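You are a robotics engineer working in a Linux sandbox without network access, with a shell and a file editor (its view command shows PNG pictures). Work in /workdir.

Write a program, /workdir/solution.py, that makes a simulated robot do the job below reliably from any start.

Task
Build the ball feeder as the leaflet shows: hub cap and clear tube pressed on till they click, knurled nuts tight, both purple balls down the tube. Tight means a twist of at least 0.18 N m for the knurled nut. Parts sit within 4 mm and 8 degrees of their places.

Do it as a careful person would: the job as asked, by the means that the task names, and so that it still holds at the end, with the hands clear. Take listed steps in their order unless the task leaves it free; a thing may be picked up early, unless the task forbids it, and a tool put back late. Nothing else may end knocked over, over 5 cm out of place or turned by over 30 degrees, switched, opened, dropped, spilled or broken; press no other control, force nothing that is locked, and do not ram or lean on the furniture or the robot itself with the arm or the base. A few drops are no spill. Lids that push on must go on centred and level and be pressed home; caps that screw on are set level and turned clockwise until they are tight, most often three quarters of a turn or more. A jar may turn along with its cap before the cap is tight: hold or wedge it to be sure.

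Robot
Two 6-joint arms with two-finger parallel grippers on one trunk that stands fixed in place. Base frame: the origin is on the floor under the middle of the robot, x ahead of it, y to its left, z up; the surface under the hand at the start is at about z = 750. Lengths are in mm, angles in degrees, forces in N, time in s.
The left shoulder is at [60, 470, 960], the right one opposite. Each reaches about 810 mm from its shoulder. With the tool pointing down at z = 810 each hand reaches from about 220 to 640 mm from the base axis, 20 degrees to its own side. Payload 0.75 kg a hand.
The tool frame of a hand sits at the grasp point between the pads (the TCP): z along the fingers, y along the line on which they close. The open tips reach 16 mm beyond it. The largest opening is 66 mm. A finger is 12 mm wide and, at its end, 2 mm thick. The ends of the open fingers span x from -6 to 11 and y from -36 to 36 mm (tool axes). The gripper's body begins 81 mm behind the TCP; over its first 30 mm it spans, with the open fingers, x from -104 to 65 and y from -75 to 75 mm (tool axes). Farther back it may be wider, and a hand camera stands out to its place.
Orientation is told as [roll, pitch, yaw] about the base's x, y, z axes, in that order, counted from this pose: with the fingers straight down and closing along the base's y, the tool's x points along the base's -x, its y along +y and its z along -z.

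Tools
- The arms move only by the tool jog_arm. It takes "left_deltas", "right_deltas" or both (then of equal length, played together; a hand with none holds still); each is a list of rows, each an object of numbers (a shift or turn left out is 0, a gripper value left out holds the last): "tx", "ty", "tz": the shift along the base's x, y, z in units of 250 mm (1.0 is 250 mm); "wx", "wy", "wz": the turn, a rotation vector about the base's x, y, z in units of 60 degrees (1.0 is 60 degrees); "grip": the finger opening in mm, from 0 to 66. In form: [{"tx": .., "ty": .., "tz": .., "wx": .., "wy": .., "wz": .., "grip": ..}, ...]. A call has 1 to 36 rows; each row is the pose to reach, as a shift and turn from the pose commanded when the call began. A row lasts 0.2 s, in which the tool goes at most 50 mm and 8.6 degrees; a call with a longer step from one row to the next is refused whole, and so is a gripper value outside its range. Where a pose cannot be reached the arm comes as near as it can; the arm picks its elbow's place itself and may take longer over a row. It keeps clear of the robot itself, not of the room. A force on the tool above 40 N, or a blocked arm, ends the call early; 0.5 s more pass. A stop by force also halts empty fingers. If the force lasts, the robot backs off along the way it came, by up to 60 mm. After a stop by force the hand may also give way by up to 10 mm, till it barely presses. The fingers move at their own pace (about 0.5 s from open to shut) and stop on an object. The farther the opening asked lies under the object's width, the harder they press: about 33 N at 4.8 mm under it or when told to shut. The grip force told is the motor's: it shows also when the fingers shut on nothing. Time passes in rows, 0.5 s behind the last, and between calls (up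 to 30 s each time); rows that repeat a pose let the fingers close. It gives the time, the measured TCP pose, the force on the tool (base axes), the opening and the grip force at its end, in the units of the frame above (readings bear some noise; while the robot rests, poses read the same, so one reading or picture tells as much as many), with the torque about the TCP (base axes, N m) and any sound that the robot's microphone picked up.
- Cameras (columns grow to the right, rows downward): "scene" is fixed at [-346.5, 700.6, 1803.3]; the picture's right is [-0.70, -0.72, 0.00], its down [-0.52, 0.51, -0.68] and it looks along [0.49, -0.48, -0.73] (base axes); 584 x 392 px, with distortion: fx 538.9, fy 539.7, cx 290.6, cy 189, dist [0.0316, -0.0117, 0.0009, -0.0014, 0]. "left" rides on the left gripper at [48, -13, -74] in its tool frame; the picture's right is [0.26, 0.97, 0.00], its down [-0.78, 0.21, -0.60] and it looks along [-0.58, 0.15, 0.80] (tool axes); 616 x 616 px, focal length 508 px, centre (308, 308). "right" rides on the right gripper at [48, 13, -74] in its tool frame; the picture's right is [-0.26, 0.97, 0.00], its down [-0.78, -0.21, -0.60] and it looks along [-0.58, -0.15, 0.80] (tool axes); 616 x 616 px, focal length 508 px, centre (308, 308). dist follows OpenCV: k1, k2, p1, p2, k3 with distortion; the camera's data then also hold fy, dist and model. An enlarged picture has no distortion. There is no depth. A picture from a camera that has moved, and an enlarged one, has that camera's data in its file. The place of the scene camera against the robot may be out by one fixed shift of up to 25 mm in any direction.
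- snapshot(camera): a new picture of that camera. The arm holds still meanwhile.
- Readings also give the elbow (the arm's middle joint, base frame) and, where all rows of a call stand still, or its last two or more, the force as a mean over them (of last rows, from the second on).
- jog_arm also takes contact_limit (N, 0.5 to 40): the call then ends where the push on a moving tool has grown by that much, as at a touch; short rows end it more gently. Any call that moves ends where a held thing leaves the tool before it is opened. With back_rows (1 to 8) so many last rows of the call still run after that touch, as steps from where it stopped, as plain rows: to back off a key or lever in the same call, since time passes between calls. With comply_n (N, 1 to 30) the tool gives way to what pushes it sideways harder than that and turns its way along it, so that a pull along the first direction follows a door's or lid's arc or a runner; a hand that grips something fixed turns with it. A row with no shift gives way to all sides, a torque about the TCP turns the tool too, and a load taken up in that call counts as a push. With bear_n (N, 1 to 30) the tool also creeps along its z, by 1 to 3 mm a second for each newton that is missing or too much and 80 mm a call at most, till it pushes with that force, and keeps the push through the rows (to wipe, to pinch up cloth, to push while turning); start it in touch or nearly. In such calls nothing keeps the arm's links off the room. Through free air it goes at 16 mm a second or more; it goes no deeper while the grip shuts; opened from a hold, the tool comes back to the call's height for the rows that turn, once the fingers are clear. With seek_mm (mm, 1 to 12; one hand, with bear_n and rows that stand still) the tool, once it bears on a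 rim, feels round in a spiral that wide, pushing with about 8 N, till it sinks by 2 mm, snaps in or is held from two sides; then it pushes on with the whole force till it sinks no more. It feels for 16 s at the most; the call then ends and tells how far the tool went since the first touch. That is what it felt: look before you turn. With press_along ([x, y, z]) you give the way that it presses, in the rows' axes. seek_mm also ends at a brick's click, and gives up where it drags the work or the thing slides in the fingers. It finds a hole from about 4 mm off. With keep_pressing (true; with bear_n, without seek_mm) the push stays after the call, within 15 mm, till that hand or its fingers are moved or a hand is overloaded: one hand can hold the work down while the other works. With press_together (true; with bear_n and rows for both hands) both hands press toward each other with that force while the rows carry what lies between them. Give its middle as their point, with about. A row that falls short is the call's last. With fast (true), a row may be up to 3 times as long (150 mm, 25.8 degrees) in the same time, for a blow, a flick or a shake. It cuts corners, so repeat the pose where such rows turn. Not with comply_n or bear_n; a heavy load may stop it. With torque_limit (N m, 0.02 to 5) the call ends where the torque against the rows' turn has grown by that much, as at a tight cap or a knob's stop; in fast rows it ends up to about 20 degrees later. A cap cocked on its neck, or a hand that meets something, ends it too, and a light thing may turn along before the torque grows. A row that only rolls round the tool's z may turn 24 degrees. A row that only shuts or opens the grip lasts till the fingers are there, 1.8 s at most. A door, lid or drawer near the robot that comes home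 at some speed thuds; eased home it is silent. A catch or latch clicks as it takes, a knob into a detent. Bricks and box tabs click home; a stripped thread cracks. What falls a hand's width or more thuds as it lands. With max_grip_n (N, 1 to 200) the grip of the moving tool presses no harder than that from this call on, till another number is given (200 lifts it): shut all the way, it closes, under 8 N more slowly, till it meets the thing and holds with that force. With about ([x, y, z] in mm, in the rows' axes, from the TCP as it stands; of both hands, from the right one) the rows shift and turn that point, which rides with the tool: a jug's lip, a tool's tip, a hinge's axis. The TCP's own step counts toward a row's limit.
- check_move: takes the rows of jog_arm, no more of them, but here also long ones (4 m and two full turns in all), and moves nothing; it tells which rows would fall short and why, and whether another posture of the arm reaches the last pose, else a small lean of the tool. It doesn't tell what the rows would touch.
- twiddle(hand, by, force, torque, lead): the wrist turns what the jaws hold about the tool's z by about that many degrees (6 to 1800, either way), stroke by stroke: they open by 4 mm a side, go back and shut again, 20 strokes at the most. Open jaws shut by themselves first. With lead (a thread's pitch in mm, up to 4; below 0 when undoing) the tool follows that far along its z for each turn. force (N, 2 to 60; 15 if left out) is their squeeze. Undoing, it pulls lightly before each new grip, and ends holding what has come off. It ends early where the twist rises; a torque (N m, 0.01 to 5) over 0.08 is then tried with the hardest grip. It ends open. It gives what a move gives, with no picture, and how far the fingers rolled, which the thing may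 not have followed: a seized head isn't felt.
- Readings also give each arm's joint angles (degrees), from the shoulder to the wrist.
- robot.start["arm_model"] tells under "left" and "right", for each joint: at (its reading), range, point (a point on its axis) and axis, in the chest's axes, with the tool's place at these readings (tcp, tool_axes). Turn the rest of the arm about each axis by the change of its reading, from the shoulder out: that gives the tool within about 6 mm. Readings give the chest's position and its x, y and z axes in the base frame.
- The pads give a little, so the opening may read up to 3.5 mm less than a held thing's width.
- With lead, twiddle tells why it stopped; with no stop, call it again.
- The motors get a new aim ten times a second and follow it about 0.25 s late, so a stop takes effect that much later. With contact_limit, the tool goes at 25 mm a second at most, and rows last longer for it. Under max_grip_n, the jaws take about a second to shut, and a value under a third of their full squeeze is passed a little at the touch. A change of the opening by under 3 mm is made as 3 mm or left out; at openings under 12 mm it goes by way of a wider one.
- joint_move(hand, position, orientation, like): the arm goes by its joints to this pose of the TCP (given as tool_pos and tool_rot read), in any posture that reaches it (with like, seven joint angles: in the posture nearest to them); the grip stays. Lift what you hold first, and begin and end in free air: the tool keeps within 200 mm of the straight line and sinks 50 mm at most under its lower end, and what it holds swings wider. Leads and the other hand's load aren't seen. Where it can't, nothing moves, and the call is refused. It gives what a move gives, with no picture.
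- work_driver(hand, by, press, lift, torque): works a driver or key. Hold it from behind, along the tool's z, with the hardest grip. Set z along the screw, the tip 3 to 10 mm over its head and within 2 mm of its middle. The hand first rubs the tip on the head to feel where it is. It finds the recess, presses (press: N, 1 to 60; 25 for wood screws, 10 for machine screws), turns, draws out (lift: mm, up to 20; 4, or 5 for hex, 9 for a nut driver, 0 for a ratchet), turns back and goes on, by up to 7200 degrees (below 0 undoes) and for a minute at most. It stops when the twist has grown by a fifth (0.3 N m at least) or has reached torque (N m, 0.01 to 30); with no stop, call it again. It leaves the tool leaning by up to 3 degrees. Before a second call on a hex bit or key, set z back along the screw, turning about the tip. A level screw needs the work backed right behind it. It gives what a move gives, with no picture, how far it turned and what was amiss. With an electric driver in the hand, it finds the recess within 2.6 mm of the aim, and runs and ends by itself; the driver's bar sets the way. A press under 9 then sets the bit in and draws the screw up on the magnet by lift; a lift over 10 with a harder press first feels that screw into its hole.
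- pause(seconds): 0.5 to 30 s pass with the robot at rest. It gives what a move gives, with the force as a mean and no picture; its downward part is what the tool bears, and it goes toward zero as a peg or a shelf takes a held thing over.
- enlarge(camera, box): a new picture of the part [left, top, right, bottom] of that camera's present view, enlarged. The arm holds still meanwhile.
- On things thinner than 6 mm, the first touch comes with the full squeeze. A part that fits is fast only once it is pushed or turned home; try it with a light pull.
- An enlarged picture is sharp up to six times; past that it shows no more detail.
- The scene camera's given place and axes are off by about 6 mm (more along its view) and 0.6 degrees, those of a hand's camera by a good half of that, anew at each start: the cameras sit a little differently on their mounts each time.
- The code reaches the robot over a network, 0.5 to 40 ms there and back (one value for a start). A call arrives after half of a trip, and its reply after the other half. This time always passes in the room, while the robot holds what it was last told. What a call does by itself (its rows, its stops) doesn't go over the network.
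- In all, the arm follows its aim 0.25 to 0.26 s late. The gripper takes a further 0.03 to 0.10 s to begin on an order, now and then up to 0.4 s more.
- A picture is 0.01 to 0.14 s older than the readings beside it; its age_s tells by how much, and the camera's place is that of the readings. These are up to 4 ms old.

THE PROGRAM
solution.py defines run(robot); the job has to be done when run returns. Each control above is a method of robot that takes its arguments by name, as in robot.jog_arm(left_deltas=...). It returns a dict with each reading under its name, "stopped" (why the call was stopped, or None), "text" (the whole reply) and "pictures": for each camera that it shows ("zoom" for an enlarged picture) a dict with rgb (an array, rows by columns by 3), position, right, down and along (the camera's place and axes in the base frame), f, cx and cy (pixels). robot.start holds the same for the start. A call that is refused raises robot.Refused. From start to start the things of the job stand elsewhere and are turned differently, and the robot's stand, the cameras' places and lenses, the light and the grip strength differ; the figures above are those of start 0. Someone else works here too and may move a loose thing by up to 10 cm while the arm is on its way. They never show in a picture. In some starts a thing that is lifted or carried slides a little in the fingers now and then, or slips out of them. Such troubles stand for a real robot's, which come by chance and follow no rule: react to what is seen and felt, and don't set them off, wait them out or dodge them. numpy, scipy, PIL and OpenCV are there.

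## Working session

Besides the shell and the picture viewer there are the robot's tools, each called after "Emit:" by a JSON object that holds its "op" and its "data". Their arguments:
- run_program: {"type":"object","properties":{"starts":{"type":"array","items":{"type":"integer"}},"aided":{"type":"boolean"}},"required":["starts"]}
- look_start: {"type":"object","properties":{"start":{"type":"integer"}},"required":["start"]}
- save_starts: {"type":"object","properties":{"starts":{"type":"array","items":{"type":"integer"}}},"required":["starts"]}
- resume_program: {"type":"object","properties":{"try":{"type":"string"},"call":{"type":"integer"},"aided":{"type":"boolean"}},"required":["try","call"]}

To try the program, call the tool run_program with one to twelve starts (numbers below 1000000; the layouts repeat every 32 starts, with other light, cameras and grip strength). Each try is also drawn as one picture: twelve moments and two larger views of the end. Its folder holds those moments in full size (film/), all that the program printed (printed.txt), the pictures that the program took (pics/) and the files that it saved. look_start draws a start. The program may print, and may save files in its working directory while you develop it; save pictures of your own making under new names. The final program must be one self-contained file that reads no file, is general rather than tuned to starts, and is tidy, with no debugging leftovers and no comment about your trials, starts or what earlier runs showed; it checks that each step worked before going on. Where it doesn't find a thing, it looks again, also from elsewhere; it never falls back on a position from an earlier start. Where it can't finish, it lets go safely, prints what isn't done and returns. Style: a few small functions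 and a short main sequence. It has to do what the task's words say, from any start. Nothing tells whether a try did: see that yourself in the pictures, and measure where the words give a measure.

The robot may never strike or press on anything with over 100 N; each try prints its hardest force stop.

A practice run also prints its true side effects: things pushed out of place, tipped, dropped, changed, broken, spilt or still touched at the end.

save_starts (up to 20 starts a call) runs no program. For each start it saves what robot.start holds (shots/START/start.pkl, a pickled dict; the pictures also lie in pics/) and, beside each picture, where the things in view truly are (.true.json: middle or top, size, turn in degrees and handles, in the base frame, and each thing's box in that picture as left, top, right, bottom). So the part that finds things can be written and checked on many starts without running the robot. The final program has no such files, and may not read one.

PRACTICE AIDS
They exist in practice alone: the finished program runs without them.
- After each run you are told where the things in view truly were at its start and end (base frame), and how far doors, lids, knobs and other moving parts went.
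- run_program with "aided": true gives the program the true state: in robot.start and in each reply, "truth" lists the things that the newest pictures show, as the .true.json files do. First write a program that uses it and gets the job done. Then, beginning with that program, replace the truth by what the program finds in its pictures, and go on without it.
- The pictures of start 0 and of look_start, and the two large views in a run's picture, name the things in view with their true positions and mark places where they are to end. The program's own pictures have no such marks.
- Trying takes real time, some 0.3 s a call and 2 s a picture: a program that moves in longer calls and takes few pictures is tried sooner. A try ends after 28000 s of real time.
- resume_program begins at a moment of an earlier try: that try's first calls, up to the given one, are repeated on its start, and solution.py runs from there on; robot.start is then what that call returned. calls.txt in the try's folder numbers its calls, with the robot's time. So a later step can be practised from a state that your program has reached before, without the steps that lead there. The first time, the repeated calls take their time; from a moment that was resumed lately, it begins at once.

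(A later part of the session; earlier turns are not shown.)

```bash
cd /workdir; ls; ls dev runs; wc -l dev/*.py
```

```text
dev
pics
runs
shots
solution.py
start0
tmp
dev:
bund.py
dims.py
eng.py
fing.py
fing2.py
grid.py
id.py
kfit.py
kin.py
lay.py
lib0.py
mont.py
tri.py

runs:
002_start0
003_start0
004_start0
005_start0
005_start1
005_start2
005_start3
006_start0
007_start0
007_start5
007_start9
   32 dev/bund.py
   66 dev/dims.py
   74 dev/eng.py
   20 dev/fing.py
   38 dev/fing2.py
   69 dev/grid.py
   36 dev/id.py
   29 dev/kfit.py
   22 dev/kin.py
   16 dev/lay.py
   39 dev/lib0.py
   11 dev/mont.py
   21 dev/tri.py
  473 total
```

```bash
cd /workdir; cat dev/lib0.py dev/id.py dev/kin.py
```

```text
import numpy as np, pickle
from scipy.spatial.transform import Rotation as Rot
R0=np.diag([-1.,1,-1])
def rot_of(rpy): return Rot.from_euler('xyz',rpy,degrees=True).as_matrix()@R0
def tool(yaw,pitch,roll=0): return Rot.from_euler('ZYX',[yaw,pitch,roll],degrees=True).as_matrix()@R0
LOG=[]
class Arm:
    def __init__(s,robot,side):
        s.r=robot; s.side=side; s.read(robot.start)
    def read(s,r):
        s.last=r; s.p=np.array(r[s.side+'_tool_pos'],float); s.R=rot_of(r[s.side+'_tool_rot']); s.q=r[s.side+'_joint angles']
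    def go(s,p=None,R=None,grip=None,step=40,hold=0,**kw):
        p=s.p if p is None else np.array(p,float); R=s.R if R is None else R
        d=p-s.p; w=Rot.from_matrix(R@s.R.T).as_rotvec(degrees=True)
        n=int(max(1,np.ceil(np.linalg.norm(d)/step),np.ceil(np.linalg.norm(w)/8)))
        rows=[]
        for i in list(range(1,n+1))+[n]*hold:
            a=i/n
            row=dict(zip(('tx','ty','tz','wx','wy','wz'),map(float,[*(d*a/250),*(w*a/60)])))
            if grip is not None: row['grip']=grip
            rows.append(row)
        r=s.r.jog_arm(**{s.side+'_deltas':rows},**kw)
        s.read(r)
        if r['stopped']: print('STOP',r['stopped'])
        return r
    def snap(s,box=None,tag=''):
        r=s.r.snapshot(camera=s.side) if box is None else s.r.enlarge(camera=s.side,box=box)
        pic=r['pictures'][s.side if box is None else 'zoom']
        LOG.append(dict(side=s.side,pic=pic,p=s.p,R=s.R,q=s.q,tag=tag,box=box,gap=s.last[s.side+'_finger_gap']))
        return pic
    def aim(s,P,dist,yaw,pitch):
        R=tool(yaw,pitch); sg=-1 if s.side=='left' else 1
        cam=np.array([48.5,12.8*sg,-74.5]); al=np.array([-.577,-.152*sg,.802]); dn=np.array([-.78,-.21*sg,-.6])
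        d=al-0.25*dn; d/=np.linalg.norm(d)
        return np.array(P)-R@(cam+d*dist),R
def save(): pickle.dump(LOG,open('log.pkl','wb'))
def proj(pic,P):
    d=np.array(P,float)-pic['position']
    return np.array([pic['cx']+pic['f']*d@pic['right']/(d@pic['along']),pic['cy']+pic['f']*d@pic['down']/(d@pic['along'])])
import numpy as np, pickle
from scipy.spatial.transform import Rotation as Rot
def pose(p=(0,0,0),w=(0,0,0)):
    T=np.eye(4); T[:3,:3]=Rot.from_rotvec(w,degrees=True).as_matrix(); T[:3,3]=p; return T
AX=np.array([[0,0,1],[0,1,0],[0,1,0],[0,0,1],[0,1,0],[0,0,1.]]); OFF=np.array([[60,470,960],[0,0,0],[59.55,0,300],[0,0,300],[0,0,0],[0,0,0.]])
def fk(a):
    T=np.eye(4); P=[];A=[]
    for j in range(6):
        T=T@pose(OFF[j],AX[j]*a[j]); P.append(T[:3,3]); A.append(T[:3,:3]@AX[j])
    T=T@pose((0,0,200)); A=np.array(A)
    return T,np.r_[np.cross(A,T[:3,3]-np.array(P)).T*np.pi/180,A.T]
def meas(r):
    a=np.delete(r['left_joint angles'],2)*[-1,1,1,-1,1,-1]; T,J=fk(a)
    R=Rot.from_euler('xyz',r['left_tool_rot'],degrees=True).as_matrix()@np.diag([-1,1,-1])
    e=np.r_[r['left_tool_pos']-T[:3,3],Rot.from_matrix(R@T[:3,:3].T).as_rotvec(degrees=True)]
    w=np.array([.3]*3+[.7]*3); a=a+np.linalg.lstsq(np.r_[J*w[:,None],np.eye(6)],np.r_[e*w,np.zeros(6)],rcond=None)[0]
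    tau=J.T@np.r_[np.array(r['left_contact_force'])*180/np.pi/1000,r['left_ft_torque']]
    return a,tau,e
def run(robot):
    cmd=meas(robot.start)[0]; out=[]
    def go(path,tag,**kw):
        nonlocal cmd
        T0=fk(cmd)[0]; rows=[]
        for a in path:
            T=fk(a)[0]; rows.append(dict(zip(('tx','ty','tz','wx','wy','wz'),np.r_[(T[:3,3]-T0[:3,3])/250,Rot.from_matrix(T[:3,:3]@T0[:3,:3].T).as_rotvec(degrees=True)/60].tolist())))
        r=robot.jog_arm(left_deltas=rows,**kw); cmd=np.array(path[-1]); out.append((tag,cmd,*meas(r),r['time_s']))
    def far(b,n): go([cmd+(b-cmd)*(1-np.cos(np.pi*i/n))/2 for i in range(1,n+1)],'far')
    for b in (np.array([-50,45,55,20,55,-20.]),np.array([-50,0,115,-20,50,20.])):
        far(b,14)
        for k in range(2): go([cmd],'rest')
        for s,n in((1,10),(-1,10)):
            for k in range(n): go([cmd+s*np.array([.08,.25,.25,.1,.12,.1])],'step')
        for s in (1,-1):
            for n in (1,3,8):
                go([cmd+s*np.array([1,-2,-2,1,2,1])*1.5*i/n for i in range(1,n+1)],f'mv{n}'); go([cmd],'rest')
    pickle.dump(out,open('id.pkl','wb'))
import numpy as np, pickle
from scipy.spatial.transform import Rotation as Rot
def rv(w): return Rot.from_rotvec(w).as_matrix()
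def lg(R): return Rot.from_matrix(R).as_rotvec()
J6=[0,1,3,4,5,6]
class Kin:
    def __init__(s,start,side):
        m=start['arm_model'][side]; s.q0=np.radians(m['at'])[J6]; s.lim=np.radians(m['range'])[J6]
        s.pt=np.array(m['point'])[J6]+[0,0,960]; s.ax=np.array(m['axis'])[J6]; s.ax/=np.linalg.norm(s.ax,axis=1)[:,None]
        s.p0=np.array(m['tcp'])+[0,0,960]; u,_,v=np.linalg.svd(np.array(m['tool_axes']).T); s.R0=u@v
    def fk(s,q):
        R=np.eye(3); t=np.zeros(3); P=[];A=[]
        for j in range(6):
            P.append(R@s.pt[j]+t); A.append(R@s.ax[j])
            Q=rv(s.ax[j]*(q[j]-s.q0[j])); t=R@(s.pt[j]-Q@s.pt[j])+t; R=R@Q
        p=R@s.p0+t; P=np.array(P); A=np.array(A)
        return p,R@s.R0,np.r_[np.cross(A,p-P).T,A.T],P,A
    def ik(s,p,R,q):
        q=np.array(q,float)
        for i in range(10):
            a,B,J,_,_=s.fk(q); q+=np.linalg.solve(J,np.r_[p-a,lg(R@B.T)])
        return q
```

```bash
cd /workdir; cat dev/grid.py dev/eng.py
```

```text
import numpy as np, cv2
from scipy.spatial.transform import Rotation as Rot
Z=757.
class View:
    def __init__(s,pic):
        s.rgb=pic['rgb']; s.f=pic['f']; s.c=np.array([pic['cx'],pic['cy']])-0.5
        R=np.array([pic['right'],pic['down'],pic['along']]).T
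        u,_,v=np.linalg.svd(R); s.R=u@v; s.p=np.array(pic['position'],float)
    def rays(s,uv): 
        uv=np.atleast_2d(uv); return np.c_[(uv-s.c)/s.f,np.ones(len(uv))]
    def proj(s,P):
        c=(np.atleast_2d(P)-s.p)@s.R; return c[:,:2]/c[:,2:]*s.f+s.c
    def plane(s,uv,z=Z):
        d=s.rays(uv)@s.R.T; return s.p+d*((z-s.p[2])/d[:,2:])
def green(rgb):
    f=cv2.GaussianBlur(rgb.astype(np.float32),(0,0),2.0)+3
    r,g,b=f[...,0],f[...,1],f[...,2]
    return (g>1.2*r)&(g>1.02*b)&(b>0.85*r)&(g>18)
def ridges(v):
    k=min(v.f/507.5,2.0)**0.7
    L=np.log(v.rgb.astype(np.float32).mean(2)+12)
    s=1.1*k
    x=np.arange(-int(4*s),int(4*s)+1,dtype=np.float32); g0=np.exp(-x*x/2/s/s); g0/=g0.sum()
    g1=x*g0/s**2; g2=(x*x/s**2-1)*g0/s**2; g2-=g0*g2.sum()
    gx,gy,xx,yy,xy=(cv2.sepFilter2D(L,-1,a,b) for a,b in((g1,g0),(g0,g1),(g2,g0),(g0,g2),(g1,g1)))
    lam=(xx+yy)/2-np.hypot((xx-yy)/2,xy)
    w=np.maximum(-lam,0)
    a=cv2.GaussianBlur((yy-xx)*w,(0,0),2.5*k); b=cv2.GaussianBlur(-2*xy*w,(0,0),2.5*k)
    th=np.arctan2(b,a)/2; nx,ny=np.cos(th),np.sin(th)
    t=-(gx*nx+gy*ny)/np.minimum(lam,-1e-6)
    m=cv2.erode(green(v.rgb).astype(np.uint8),np.ones((5,5),np.uint8))>0
    coh=np.hypot(a,b)/(cv2.GaussianBlur(w*w,(0,0),2.5*k)+1e-9)
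    ok=m&(w*s*s>0.02)&(np.abs(t)<0.5)&(coh>0.6)
    ok[:3]=ok[-3:]=False; ok[:,:3]=ok[:,-3:]=False
    y,x=np.nonzero(ok); n=np.c_[nx[ok],ny[ok]]
    return np.c_[x,y]+n*t[ok][:,None],n
def orient(v,uv,n):
    d=v.rays(uv); N=np.cross(d,np.c_[-n[:,1],n[:,0],0*n[:,0]]); N/=np.linalg.norm(N,axis=1)[:,None]
    R=v.R.copy()
    for sc in (.12,.08,.05,.03,.03,.02,.02):
        W=N@R.T; ax=np.argmin(np.abs(W[:,:2]),1); e=W[np.arange(len(W)),ax]
        J=np.cross(W,np.eye(3)[ax]); w=1/(1+(e/sc)**2)**2
        dw=-np.linalg.solve((J*w[:,None]).T@J+np.eye(3)*.05,(J*w[:,None]).T@e)
        R=Rot.from_rotvec(dw).as_matrix()@R
    keep=np.abs(e)<.06
    return R,1-ax,keep   # axis whose coordinate is constant
def locate(v,pitch=20.,org=(0,0)):
    uv,n=ridges(v)
    if len(uv)<200: return None
    R,ax,keep=orient(v,uv,n); uv,ax=uv[keep],ax[keep]
    D=v.rays(uv); i=np.arange(len(uv))
    d=D@R.T; a=-d[i,ax]/d[:,2]; wt=np.clip(-d[:,2]/np.linalg.norm(d,axis=1),0,1)**2
    h0=v.p[2]-Z; hs=h0+np.arange(-25,25.1,.5)
    ph=[np.exp(2j*np.pi*np.outer(hs,a[ax==k])/pitch)@wt[ax==k] for k in(0,1)]
    j=np.argmax(np.abs(ph[0])+np.abs(ph[1])); p=v.p.copy(); p[2]=Z+hs[j]
    for k in(0,1):
        x=org[k]-np.angle(ph[k][j])*pitch/2/np.pi
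        p[k]=x+np.round((p[k]-x)/pitch)*pitch
    for sc in (6,4,3,2,1.5,1,.7,.5,.5):
        d=D@R.T; t=(Z-p[2])/d[:,2]; X=p[ax]+t*d[i,ax]-np.array(org)[ax]
        e=(X+pitch/2)%pitch-pitch/2
        g=np.eye(3)[ax]; g[:,2]=-d[i,ax]/d[:,2]
        pix=v.f/(t*np.linalg.norm(g,axis=1))
        J=np.c_[g,np.cross(d*t[:,None],g)]*pix[:,None]; e=e*pix
        w=1/(1+(e/sc)**2)**2
        H=(J*w[:,None]).T@J
        x=-np.linalg.solve(H+np.eye(6)*1e-6,(J*w[:,None]).T@e)
        p+=x[:3]; R=Rot.from_rotvec(x[3:]).as_matrix()@R
    return dict(R=R,p=p,n=len(uv),inl=np.mean(np.abs(e)<1),med=np.median(np.abs(e)),sd=np.sqrt(np.diag(np.linalg.inv(H)))*.5,uv=uv,e=e)
import numpy as np, cv2
from scipy.spatial import ConvexHull
from scipy.spatial.transform import Rotation as Rot
def unit(v): return v/np.linalg.norm(v,axis=-1,keepdims=True)
def pose(p=(0,0,0),w=(0,0,0)):
    T=np.eye(4); T[:3,:3]=Rot.from_rotvec(w,degrees=True).as_matrix(); T[:3,3]=p; return T
def app(T,P): return np.asarray(P)@T[:3,:3].T+T[:3,3]
inv=np.linalg.inv
def hull(pts,step=1.2):
    pts=np.array(pts,float); h=ConvexHull(pts); N=h.equations; E=[]
    for i,(tri,nb) in enumerate(zip(h.simplices,h.neighbors)):
        for k,j in enumerate(nb):
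            if j>i and N[i,:3]@N[j,:3]<.9999:
                a,b=pts[np.delete(tri,k)]; n=int(np.linalg.norm(b-a)/step)+1
                P=a+(b-a)*((np.arange(n)+.5)/n)[:,None]
                E.append(np.c_[P,np.tile(np.r_[unit(b-a),N[i,:3],N[j,:3]],(n,1))])
    return dict(V=pts[h.vertices],planes=np.unique(N.round(5),axis=0),E=np.vstack(E))
def box(x0,x1,y0,y1,z0,z1,c=0):
    lo,hi=np.array([x0,y0,z0],float),np.array([x1,y1,z1],float); V=[]
    for s in np.ndindex(2,2,2):
        s=np.array(s); v=np.where(s,hi,lo)
        V+=[v-(2*s-1)*c*(1-e) for e in np.eye(3)]
    return hull(V)
def lathe(prof,x=0,y=0,n=32):
    a=np.arange(n)*2*np.pi/n
    return hull(np.vstack([np.c_[x+r*np.cos(a),y+r*np.sin(a),z+0*a] for r,z in prof]))
def rim(r,z,x=0,y=0,up=1):
    a=np.linspace(0,2*np.pi,max(16,int(r*5)),endpoint=False); c,s,o=np.cos(a),np.sin(a),0*a
    return dict(V=None,planes=None,E=np.c_[x+r*c,y+r*s,z+o,-s,c,o,o,o,o+up,-c,-s,o])
def hidden(shape,eye,P):
    out=np.zeros(len(P),bool)
    for s in shape:
        if s['planes'] is None: continue
        N,D=s['planes'][:,:3],s['planes'][:,3]+.15
        a=N@eye+D; b=P@N.T+D
        with np.errstate(all='ignore'): t=a/(a-b)
        t0=np.where((a>0)&(b<=0),t,0).max(1); t1=np.where((a<=0)&(b>0),t,1).min(1)
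        out|=(t0<t1)&~((a>0)&(b>0)).any(1)
    return out
def outline(shape,eye):
    o=[]
    for k,s in enumerate(shape):
        E=s['E']; d=eye-E[:,:3]; a=(d*E[:,6:9]).sum(1)>0; b=(d*E[:,9:]).sum(1)>0
        sharp=(E[:,6:9]*E[:,9:]).sum(1)<.5
        m=a if s['planes'] is None else (a!=b)|(a&b&sharp)
        o.append(np.c_[E[m],(a!=b)[m],np.full(m.sum(),k)])
    o=np.vstack(o)
    return o[~hidden(shape,eye,o[:,:3])]
def proj(v,P):
    c=(np.atleast_2d(P)-v.p)@v.R; return c[:,:2]/c[:,2:]*v.f+v.c
def lines(v,T,E):
    P=app(T,E[:,:3]); uv=proj(v,P); t=unit(proj(v,P+E[:,3:6]@T[:3,:3].T*.1)-uv)
    return P,uv,np.c_[-t[:,1],t[:,0]]
def search(v,uv,n,w):
    if not hasattr(v,'img'): v.img=cv2.GaussianBlur(np.sqrt(v.rgb.astype(np.float32)+8),(0,0),.7)
    s=np.arange(-w-1,w+1.1,.5); t=np.c_[n[:,1],-n[:,0]]
    pr=0
    for k in(-1.5,0,1.5):
        X=(uv[:,None]+s[:,None]*n[:,None]+k*t[:,None]).astype(np.float32)
        pr=pr+cv2.remap(v.img,X[...,0],X[...,1],cv2.INTER_LINEAR,borderMode=cv2.BORDER_REPLICATE)/3
    g=np.linalg.norm(pr[:,2:]-pr[:,:-2],axis=2); s=s[1:-1]
    pk=(g[:,1:-1]>=g[:,2:])&(g[:,1:-1]>g[:,:-2])
    j=np.argmax(pk*g[:,1:-1]*np.exp(-(s[1:-1]/w)**2),1)+1; i=np.arange(len(j))
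    a,b,c=g[i,j-1],g[i,j],g[i,j+1]
    return s[j]+.25*(a-c)/np.minimum(a-2*b+c,-1e-6),b*pk[i,j-1]
def draw(v,items,crop=True,k=1):
    im=cv2.resize(v.rgb,None,fx=k,fy=k,interpolation=cv2.INTER_CUBIC); al=[]
    for shape,T in items:
        E=outline(shape,app(inv(T),v.p)); uv=(proj(v,app(T,E[:,:3]))+.5)*k-.5; al.append(uv)
        for (x,y),sil in zip(uv,E[:,12]):
            if 0<=x<im.shape[1]-1 and 0<=y<im.shape[0]-2: im[int(round(y)),int(round(x))]=(255,0,255) if sil else (0,255,255); im[int(round(y))+1,int(round(x))]=(255,0,255) if sil else (0,255,255)
    if crop:
        al=np.vstack(al); lo=np.clip(al.min(0)-10,0,616*k).astype(int); hi=np.clip(al.max(0)+10,0,616*k).astype(int); im=im[lo[1]:hi[1],lo[0]:hi[0]]
    return im
```

```bash
cd /workdir; cat dev/dims.py dev/fing2.py dev/kfit.py dev/tri.py dev/lay.py dev/mont.py; python3 dev/lay.py | head -150; ls start0/pics shots/0 shots/0/pics
```

```text
import sys; sys.path.insert(0,'dev')
from tri import view,Image,L
from eng import *
from scipy.spatial import cKDTree
np.set_printoptions(precision=2,suppress=True,linewidth=200)
class D(dict): __getattr__=dict.get
def base(d):
    s=[box(-d.bx,d.bx,-d.by,d.by,0,d.top,.5)]
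    for y in(-d.py,d.py): s+=[lathe([(d.cr,d.top),(d.cr,d.cz)],d.px,y),lathe([(d.pr,d.cz),(d.pr,97.5),(1.5,99)],d.px,y,16)]
    s+=[box(d.c0,d.c1,d.l0,d.l1,d.top,d.ch,.3),box(d.c0,d.c1,d.r0,d.r1,d.top,d.ch,.3)]
    s+=[box(d.c0,d.ci0,d.r1,d.l0,d.top,d.rh),box(d.ci1,d.c1,d.r1,d.l0,d.top,d.rh)]
    w=d.fw
    s+=[box(d.f0,d.f1,d.g0,d.g0+w,d.top,d.fh),box(d.f0,d.f1,d.g1-w,d.g1,d.top,d.fh),box(d.f0,d.f0+w,d.g0,d.g1,d.top,d.fh),box(d.f1-w,d.f1,d.g0,d.g1,d.top,d.fh)]
    return s
def servo(d):
    return [box(-d.l,d.l,-d.w,d.w,0,d.h,1),box(-d.tl,d.tl,-d.tw,d.tw,d.t0,d.t1,.2),lathe([(d.br,d.h),(d.br,d.bh)],10),box(10-d.q,10+d.q,-d.q,d.q,d.bh,d.qh,.4),lathe([(d.r,d.qh),(d.r,d.top-1.2),(d.r-1.2,d.top)],10,0,24),box(d.w0,d.w1,-d.ww,d.ww,d.h,d.wh)]
def wheel(d):
    return [lathe([(d.r,0),(d.r,d.h)],n=64),lathe([(d.hr,d.h),(d.hr,d.top-d.c),(d.hr-d.c,d.top)]),rim(d.ho,d.top)]+[rim(d.pr,d.h,*(d.pc*np.array(c))) for c in((1,0),(0,1),(-1,0),(0,-1))]
def chute(d):
    w=lambda x0,x1,a,b:hull([(x,y,z) for x in(x0,x1) for y,z in((-d.l,0),(d.l,0),(-d.l,a),(d.l,b))])
    return [w(-d.w,-d.wi,d.a,d.b),w(d.wi,d.w,d.a,d.b),w(-d.wi,d.wi,d.fa,d.fb)]
def shelf(d): return [box(-d.l,d.l,-d.w,d.w,0,d.h,.3),rim(d.r,d.h,d.c),rim(d.r,d.h,-d.c)]
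def bridge(d):
    return [box(-d.l,d.l,-d.w,d.w,d.z0,d.z1,.3),rim(d.r,d.z1,d.c),rim(d.r,d.z1,-d.c),lathe([(d.lr,0),(d.lr,d.z0)],d.c),lathe([(d.lr,0),(d.lr,d.z0)],-d.c),lathe([(d.ro,d.z1),(d.ro,d.top-.7),(d.ro-.7,d.top)]),rim(d.ri,d.top)]
def nut(d): return [lathe([(d.r-.6,d.z0),(d.r,d.z0+.6),(d.r,d.h-d.c),(d.r-d.c,d.h)]),lathe([(d.br,0),(d.br,d.z0)]),rim(d.ri,d.h)]
def cap(d): return [lathe([(d.r,0),(d.r,d.z1),(d.rt,d.h)]),rim(d.rt,d.h)]
M=dict(
 base=(base,D(bx=62,by=80,top=17,py=62,px=32.3,cr=8,cz=51,pr=3,c0=-13,c1=14,l0=31,l1=42,r0=-19,r1=-11,ch=44,ci0=-10.5,ci1=11,rh=26,fw=2.5,f0=-58,f1=15,g0=-54,g1=-20,fh=20),pose((390,60,757)),[0,2,4,6,8,24,26,1,3,5,7,9,25,27]),
 servo=(servo,D(l=20,w=10,h=37,tl=27,tw=9.5,t0=26.5,t1=29,br=9,bh=40,q=4.7,qh=55,r=3,top=76,w0=-17,w1=-11,ww=4,wh=38),pose((247,243,757),(0,0,115)),[11,13,15]),
 wheel=(wheel,D(r=45.5,h=18,hr=9,top=30,c=.8,ho=3.6,pr=10.5,pc=32),pose((386,371,757),(0,0,42)),[17,19,16,18]),
 chute=(chute,D(l=33,w=13.5,wi=11,a=15.7,b=27.7,fa=4,fb=17),pose((246,1,757),(0,0,82)),[29,31,33]),
 shelf=(shelf,D(l=72,w=20,h=5,r=3.4,c=62),pose((425,-160,765),(0,0,-90)),[37,39,41,45,38,40]),
 bridge=(bridge,D(l=72,w=17,z0=21,z1=27,r=3.4,c=62,lr=7,ro=16.5,top=35,ri=13.5),pose((340,-287,753.6),(0,0,-9))@pose(w=(0,3,0)),[43,45,47,42,44,46]),
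 nut=(nut,D(r=13,z0=4,h=14,c=.8,br=6,ri=3.5),pose((371,-153,757)),[37,41,45,39]),
 cap=(cap,D(r=9,z1=12,rt=7,h=14),pose((358,-48,757)),[35,45,34,2]))
def run(name,fix=(),free=(0,1,5),ws=(8,6,4,3,3,2,2)):
    fn,d,T,vs=M[name]; V=[view(i) for i in vs]; keys=[k for k in d if k not in fix]; d0=D(d)
    for w in ws:
        sh=fn(d); alt=[fn(D(d,**{k:d[k]+.05})) for k in keys]
        feat=lambda E:np.c_[E[:,:3],(E[:,6:9]+E[:,9:12])*8]
        tr=[[cKDTree(feat(s['E'])) for s in a] for a in alt]
        H=0;b=0;es=[]
        for v in V:
            E=outline(sh,app(inv(T),v.p)); P,uv,n=lines(v,T,E); ok=(uv>5).all(1)&(uv<610).all(1); E,P,uv,n=E[ok],P[ok],uv[ok],n[ok]
            if not len(E): continue
            e,g=search(v,uv,n,w); J=[]
            for a,t in zip(alt,tr):
                Q=E[:,:3].copy()
                for k in range(len(sh)):
                    m=E[:,13]==k
                    if m.any():
                        F=a[k]['E'][t[k].query(feat(E[m]))[1]]; dd=F[:,:3]-Q[m]; dd-=F[:,3:6]*(dd*F[:,3:6]).sum(1)[:,None]; dd[np.linalg.norm(dd,axis=1)>.12]=0; Q[m]+=dd
                J.append(((proj(v,app(T,Q))-uv)*n).sum(1)/.05)
            for k in free:
                x=np.eye(6)[k]*.01; J.append(((proj(v,app(T@pose(x[:3],x[3:]),E[:,:3]))-uv)*n).sum(1)/.01)
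            J=np.array(J).T; wt=np.clip(g/.4,0,1)**2/(1+(e/(w/3))**2)**2*np.where(E[:,12],1,.5)
            H=H+(J*wt[:,None]).T@J; b=b+(J*wt[:,None]).T@e; es.append(np.median(np.abs(e)))
        nk=len(keys); H=H+np.eye(len(b))*3; b[:nk]+=3*np.array([d0[k]-d[k] for k in keys]); x=np.linalg.solve(H,b)
        for k,dx in zip(keys,x): d[k]+=dx
        y=np.zeros(6); y[list(free)]=x[nk:]; T=T@pose(y[:3],y[3:])
    print(name,{k:round(float(x),2) for k,x in d.items()},T[:3,3],Rot.from_matrix(T[:3,:3]).as_euler('ZYX',degrees=True),np.array(es))
    for i,v in zip(vs,V):
        im=draw(v,[(fn(d),T)],k=2 if name!='wheel' else 1)
        if im.size: Image.fromarray(im).save(f'tmp/v/{name}{i}.png')
if __name__=='__main__':
    run('base'); run('servo'); run('wheel'); run('chute'); run('shelf',fix=('h',),free=(0,1,2,5)); run('bridge',fix=('top',),free=range(6)); run('nut'); run('cap')
import sys; sys.path.insert(0,'dev')
from fing import *
from scipy.spatial import cKDTree
np.set_printoptions(precision=2,suppress=True,linewidth=200)
class D(dict): __getattr__=dict.get
def finger(d,gap):
    o=[]
    for s in(-1,1):
        V=[(d.a0,d.y0,d.zt),(d.a1,d.y0,d.zt),(d.a0,d.y0+d.t0,d.zt),(d.a1,d.y0+d.t0,d.zt),(d.b0,d.y1,-28),(d.b1,d.y1,-28),(d.c0,d.t1,-28),(d.c1,d.t1,-28)]
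        o.append(hull([(x,s*(gap/2+y),z) for x,y,z in V],.8))
    return o
d=D(a0=-1,a1=8,y0=0,t0=2,zt=15.5,b0=-20,b1=19,y1=2.5,c0=-20,c1=19,t1=23); d0=D(d); keys=list(d)
V={i:own(i) for i in range(4,10)}; off={'left':np.zeros(6),'right':np.zeros(6)}
for w in (16,12,8,8,6,4,3,2,2):
    H=0;b=0;es=[]
    for i,v in V.items():
        h=G[i]['side']; gap=G[i]['gap']; sh=finger(d,gap); T=pose(off[h][:3],off[h][3:])
        feat=lambda E:np.c_[E[:,:3],(E[:,6:9]+E[:,9:12])*8]
        E=outline(sh,app(inv(T),v.p)); E=E[(E[:,12]>0)&(E[:,2]>-22)]; P,uv,n=lines(v,T,E); ok=(uv>5).all(1)&(uv<610).all(1); E,P,uv,n=E[ok],P[ok],uv[ok],n[ok]
        e,g=search(v,uv,n,w); J=[]
        for k in keys:
            a=finger(D(d,**{k:d[k]+.05}),gap); Q=E[:,:3].copy()
            for j in range(2):
                m=E[:,13]==j
                if m.any(): F=a[j]['E'][cKDTree(feat(a[j]['E'])).query(feat(E[m]))[1]]; dd=F[:,:3]-Q[m]; dd-=F[:,3:6]*(dd*F[:,3:6]).sum(1)[:,None]; dd[np.linalg.norm(dd,axis=1)>.12]=0; Q[m]+=dd
            J.append(((proj(v,app(T,Q))-uv)*n).sum(1)/.05)
        for hh in off:
            for k in range(6):
                x=np.eye(6)[k]*.01*(hh==h); J.append(((proj(v,app(T@pose(x[:3],x[3:]),E[:,:3]))-uv)*n).sum(1)/.01)
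        J=np.array(J).T; wt=np.clip(g/.4,0,1)**2/(1+(e/(w/3))**2)**2
        H=H+(J*wt[:,None]).T@J; b=b+(J*wt[:,None]).T@e; es.append(np.median(np.abs(e)))
    nk=len(keys); pw=np.r_[np.ones(nk)*.3,[3,3,3,300,300,300]*2]; cur=np.r_[[d[k]-d0[k] for k in keys],off['left'],off['right']]
    x=np.linalg.solve(H+np.diag(pw),b-pw*cur)
    for k,dx in zip(keys,x): d[k]+=dx
    off['left']+=x[nk:nk+6]; off['right']+=x[nk+6:]
print({k:round(float(x),2) for k,x in d.items()},off,np.array(es))
for i,v in V.items():
    o=off[G[i]['side']]; Image.fromarray(draw(v,[(finger(d,G[i]['gap']),pose(o[:3],o[3:]))],crop=False)).save(f'tmp/v/f{i}.png')
import sys; sys.path.insert(0,'dev')
from kin import *; from grid import View
from scipy.optimize import least_squares
np.set_printoptions(precision=2,suppress=True,linewidth=200)
st=pickle.load(open('shots/0/start.pkl','rb'))
K={h:Kin(st,h) for h in('left','right')}
L=pickle.load(open('runs/004_start0/log.pkl','rb'))[::2]; PO=pickle.load(open('tmp/poses4.pkl','rb'))
for h in K:
    k=K[h]; D=[]
    for e,(Rt,pt) in zip(L,PO):
        if e['side']!=h: continue
        q=np.radians(e['q'])[J6]; p,R,J,P,A=k.fk(q); v=View(e['pic'])
        D.append((k.ik(e['p'],e['R'],q),e['R'].T@(v.p-e['p']),e['R'].T@v.R,Rt,pt+[5,0,0],v))
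    cm=np.mean([d[1] for d in D],0); Rm=Rot.from_matrix([d[2] for d in D]).mean().as_matrix()
    def grav(q):
        p,R,J,P,A=k.fk(q); pts=[(P[1]+P[2])/2,(P[2]+P[4])/2,p-R[:,2]*130]; ms=[.8,.8,.9]; first=[1,2,5]
        return np.array([sum(m*np.cross(x-P[j],[0,0,-9.81])@A[j]/1000 for x,m,f in zip(pts,ms,first) if j<=f or (f==2 and j<=2)) for j in range(6)])
    def res(x):
        o=[]
        for q,_,_,Rt,pt,v in D:
            p,R,*_=k.fk(q+np.radians(x[:6]))
            Rc=R@Rm@rv(np.radians(x[9:12])); pc=p+R@(cm+x[6:9])+x[12:15]
            o.append(np.r_[pc-pt,np.degrees(lg(Rc@Rt.T))*4])
        return np.r_[np.ravel(o),x/np.r_[[3]*6,[3]*3,[.4]*3,[2]*3]*.2]
    r=least_squares(res,np.zeros(15),loss='cauchy',f_scale=.4); e=r.fun[:-15].reshape(-1,6); e[:,3:]/=4
    print(h,r.x)
    for d,ee in zip(D,e):
        p,R,J,_,_=k.fk(d[0]); J[:3]+=np.cross(J[3:].T,R@cm).T
        print(ee,'dq',np.degrees(np.linalg.solve(J,-np.r_[ee[:3],np.radians(ee[3:])])),'g',grav(d[0]),np.degrees(d[0]).round())
import sys,pickle; sys.path.insert(0,'dev')
from grid import *
from PIL import Image, ImageDraw
L=pickle.load(open('runs/004_start0/log.pkl','rb')); PO=pickle.load(open('tmp/poses4.pkl','rb'))
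def view(i):
    v=View(L[i]['pic']); v.R,v.p=PO[i//2]; v.p=v.p+[10,0,0]; return v
def rect(v,o,a,b,ra,rb,k=5):
    A,B=np.meshgrid(np.arange(ra[0],ra[1],1/k),np.arange(rb[1],rb[0],-1/k))
    P=np.array(o)+A[...,None]*a+B[...,None]*b
    uv=v.proj(P.reshape(-1,3)).reshape(*A.shape,2).astype(np.float32)
    im=Image.fromarray(cv2.remap(v.rgb,uv[...,0],uv[...,1],cv2.INTER_CUBIC)); d=ImageDraw.Draw(im)
    for x in range(int(np.ceil(ra[0]/10))*10,ra[1],10):
        d.text(((x-ra[0])*k,0),str(x),fill=(255,0,255))
        for y in range(int(np.ceil(rb[0]/10))*10,rb[1],10):
            u,w=(x-ra[0])*k,(rb[1]-y)*k; d.line([u-2,w,u+2,w],fill=(255,0,255)); d.line([u,w-2,u,w+2],fill=(255,0,255)); d.text((0,w-5),str(y),fill=(255,0,255))
    return im
def tri(obs):
    A=np.zeros((3,3)); b=np.zeros(3)
    for i,uv in obs:
        v=view(i); d=v.R@v.rays(uv)[0]; d/=np.linalg.norm(d); M=np.eye(3)-np.outer(d,d); A+=M; b+=M@v.p
    return np.linalg.solve(A,b)
import json,sys
def things(s):
    T={}
    for c in ('scene','left','right'):
        d=json.load(open(f'/workdir/shots/{s}/pics/000_{c}.true.json'))
        for t in d['things']: T[(t['name'],tuple(t['centre']))]=t
    return list(T.values())
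if __name__=='__main__':
  for s in range(16):
    T=things(s); b=[t for t in T if t['name']=='feeder base'][0]; bx,by=b['centre'][:2]
    o=f"{s} base {bx:.0f},{by:.0f},{b['yaw']:.0f} z{b['foot_top_z'][0]:.0f}|"
    for n,k in (('servo','sv'),('ball chute','ch'),('shelf plate','sh'),('pocket wheel','wh'),('hub cap','cap'),('tube bridge','br'),('knurled nut','n'),('clear tube','tu'),('purple ball','b')):
        for t in T:
            if t['name']==n:
                o+=f" {k}({t['centre'][0]-bx:.0f},{t['centre'][1]-by:.0f}"+(f",{t['yaw']:.0f}" if k in('sv','ch','sh','br','tu') else '')+(f",t{t['tilt']}" if t['tilt'] not in(0,) and (k!='tu' or t['tilt']!=90) else '')+(f",z{t['foot_top_z'][0]:.0f}" if t['foot_top_z'][0]!=757 and k!='sh' else '')+')'
    print(o)
import sys
from PIL import Image, ImageDraw
# usage: mont.py out cols size rot files...
out,cols,size,rot=sys.argv[1],int(sys.argv[2]),int(sys.argv[3]),int(sys.argv[4]); fs=sys.argv[5:]
rows=(len(fs)+cols-1)//cols
im=Image.new('RGB',(cols*size,rows*size))
for i,f in enumerate(fs):
    a=Image.open(f).convert('RGB').rotate(rot); k=size/max(a.size); a=a.resize((int(a.size[0]*k),int(a.size[1]*k)),Image.LANCZOS)
    ImageDraw.Draw(a).text((3,3),f.split('/')[-1][:-4],fill=(255,0,255))
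    im.paste(a,((i%cols)*size,(i//cols)*size))
im.save(out)
0 base 390,60,-90 z757| sv(-143,183,115) ch(-144,-59,82) sh(35,-220,-90) wh(-4,311) cap(-32,-108) br(-50,-347,-9,t3,z749) n(-132,-141) n(-19,-213) tu(-69,140,77) b(-138,49) b(-164,259)
1 base 440,-90,-90 z757| sv(-110,31,-156) ch(-44,232,-2) sh(35,-220,-90) wh(-1,355,t7,z748) cap(-116,77) br(-38,-220,-90) n(-170,-64) n(-132,-115) tu(-166,-197,67) b(-118,290,z765) b(-1,223)
2 base 440,60,-90 z757| sv(-16,163,153) ch(-119,156,81) sh(35,-220,-90) wh(-9,317) cap(-122,-168) br(-81,-339,-81,t3,z750) n(-120,41) n(-147,-226) tu(-32,-186,3) b(-96,-58)
3 base 490,10,-90 z757| sv(20,145,-90) ch(-154,-10,-151) sh(35,-220,-90) wh(0,298) cap(-31,194) br(-52,-261,81) n(-168,-144) n(-159,-250) tu(-123,83,-7) b(-35,135) b(-171,168)
4 base 440,60,-90 z757| sv(-171,104,79) ch(-24,136,168) sh(35,-220,-90) wh(10,350,t7,z748) cap(-103,-249) br(-166,-170,-85) n(-149,-47) n(-33,-298) tu(-57,-113,13) b(-140,44) b(60,121)
5 base 490,10,-90 z757| sv(-106,-9,-55) ch(-105,-163,-21) sh(35,-220,-90) wh(26,303) cap(-169,-18) br(-38,-220,-90) n(-163,-252) n(-56,-338) tu(-138,-309,-5) b(-158,169) b(10,158)
6 base 540,-40,-90 z757| sv(-108,322,169) ch(-117,85,-20) sh(35,-220,-90) wh(-1,223) cap(-183,41,t36,z748) br(-38,-220,-90) n(-37,108) n(-174,-28) tu(-89,151,35) b(-141,154) b(11,352,z750)
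7 base 390,-140,-90 z757| sv(-20,115,176) ch(-43,-170,-76) sh(35,-220,-90) wh(33,323) cap(-129,-316) br(-47,-335,104,t3,z750) n(-174,-299) n(-47,-120) tu(-123,116,-28) b(-90,-31) b(-150,303)
8 base 390,60,-90 z757| sv(20,145,-90) ch(-56,152,-13) sh(35,-220,-90) wh(2,315) cap(-161,262) br(-38,-220,-90) n(-166,-219) n(-107,-129) tu(-161,34,-3) b(32,239) b(52,181)
9 base 390,60,-90 z757| sv(35,178,-105) ch(-43,134,-163) sh(35,-220,-90) wh(-40,355,t7,z749) cap(-134,85) br(-47,-233,-101) n(-161,-133) n(-114,-158) tu(-114,194,51) b(-97,90) b(-96,27)
10 base 540,-90,-90 z757| sv(32,147,-5) ch(-71,181,-133) sh(35,-220,-90) wh(26,300) cap(-142,358,t90,z748) br(-63,-174,-48) n(-169,-272) n(-77,-332) tu(-161,-25,2) b(-155,295) b(-56,247)
11 base 390,10,-90 z757| sv(-167,275,-91) ch(-135,155,152) sh(35,-220,-90) wh(-5,316) cap(-6,125) br(-87,-201,-176) n(-113,-301) n(-22,-323) tu(-160,-325,-20) b(-122,319) b(44,123)
12 base 390,-40,-90 z757| sv(-31,388,-14,t90,z750) ch(-136,166,179) sh(35,-220,-90) wh(0,260) cap(-22,129) br(-38,-220,-90) n(-168,-111) n(-169,-29) tu(-93,68,24) b(37,351,z750) b(31,159)
13 base 440,-90,-90 z757| sv(33,178,-63) ch(-111,0,73) sh(35,-220,-90) wh(17,291) cap(-162,116) br(-38,-220,-90) n(-104,-73) n(-101,-130) tu(-159,-125,-9) b(-157,75) b(-153,303)
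14 base 390,10,-90 z757| sv(-20,120,29) ch(-142,105,-22) sh(35,-220,-90) wh(-25,279) cap(-163,354,t93,z746) br(-38,-220,-90) n(-138,-142) n(-153,-203) tu(26,-327,-9,t89,z753) b(-117,2) b(-149,218)
15 base 390,-140,-90 z757| sv(3,186,26) ch(-107,160,91) sh(35,-220,-90) wh(25,279) cap(-174,92) br(-133,-82,-87) n(-115,33) n(-14,-117) tu(-134,-279,13) b(-116,339)
shots/0:
pics
start.pkl

shots/0/pics:
000_left.json
000_left.png
000_left.true.json
000_right.json
000_right.png
000_right.true.json
000_scene.json
000_scene.png
000_scene.true.json

start0/pics:
000_left.json
000_left.png
000_right.json
000_right.png
000_scene.json
000_scene.png
```

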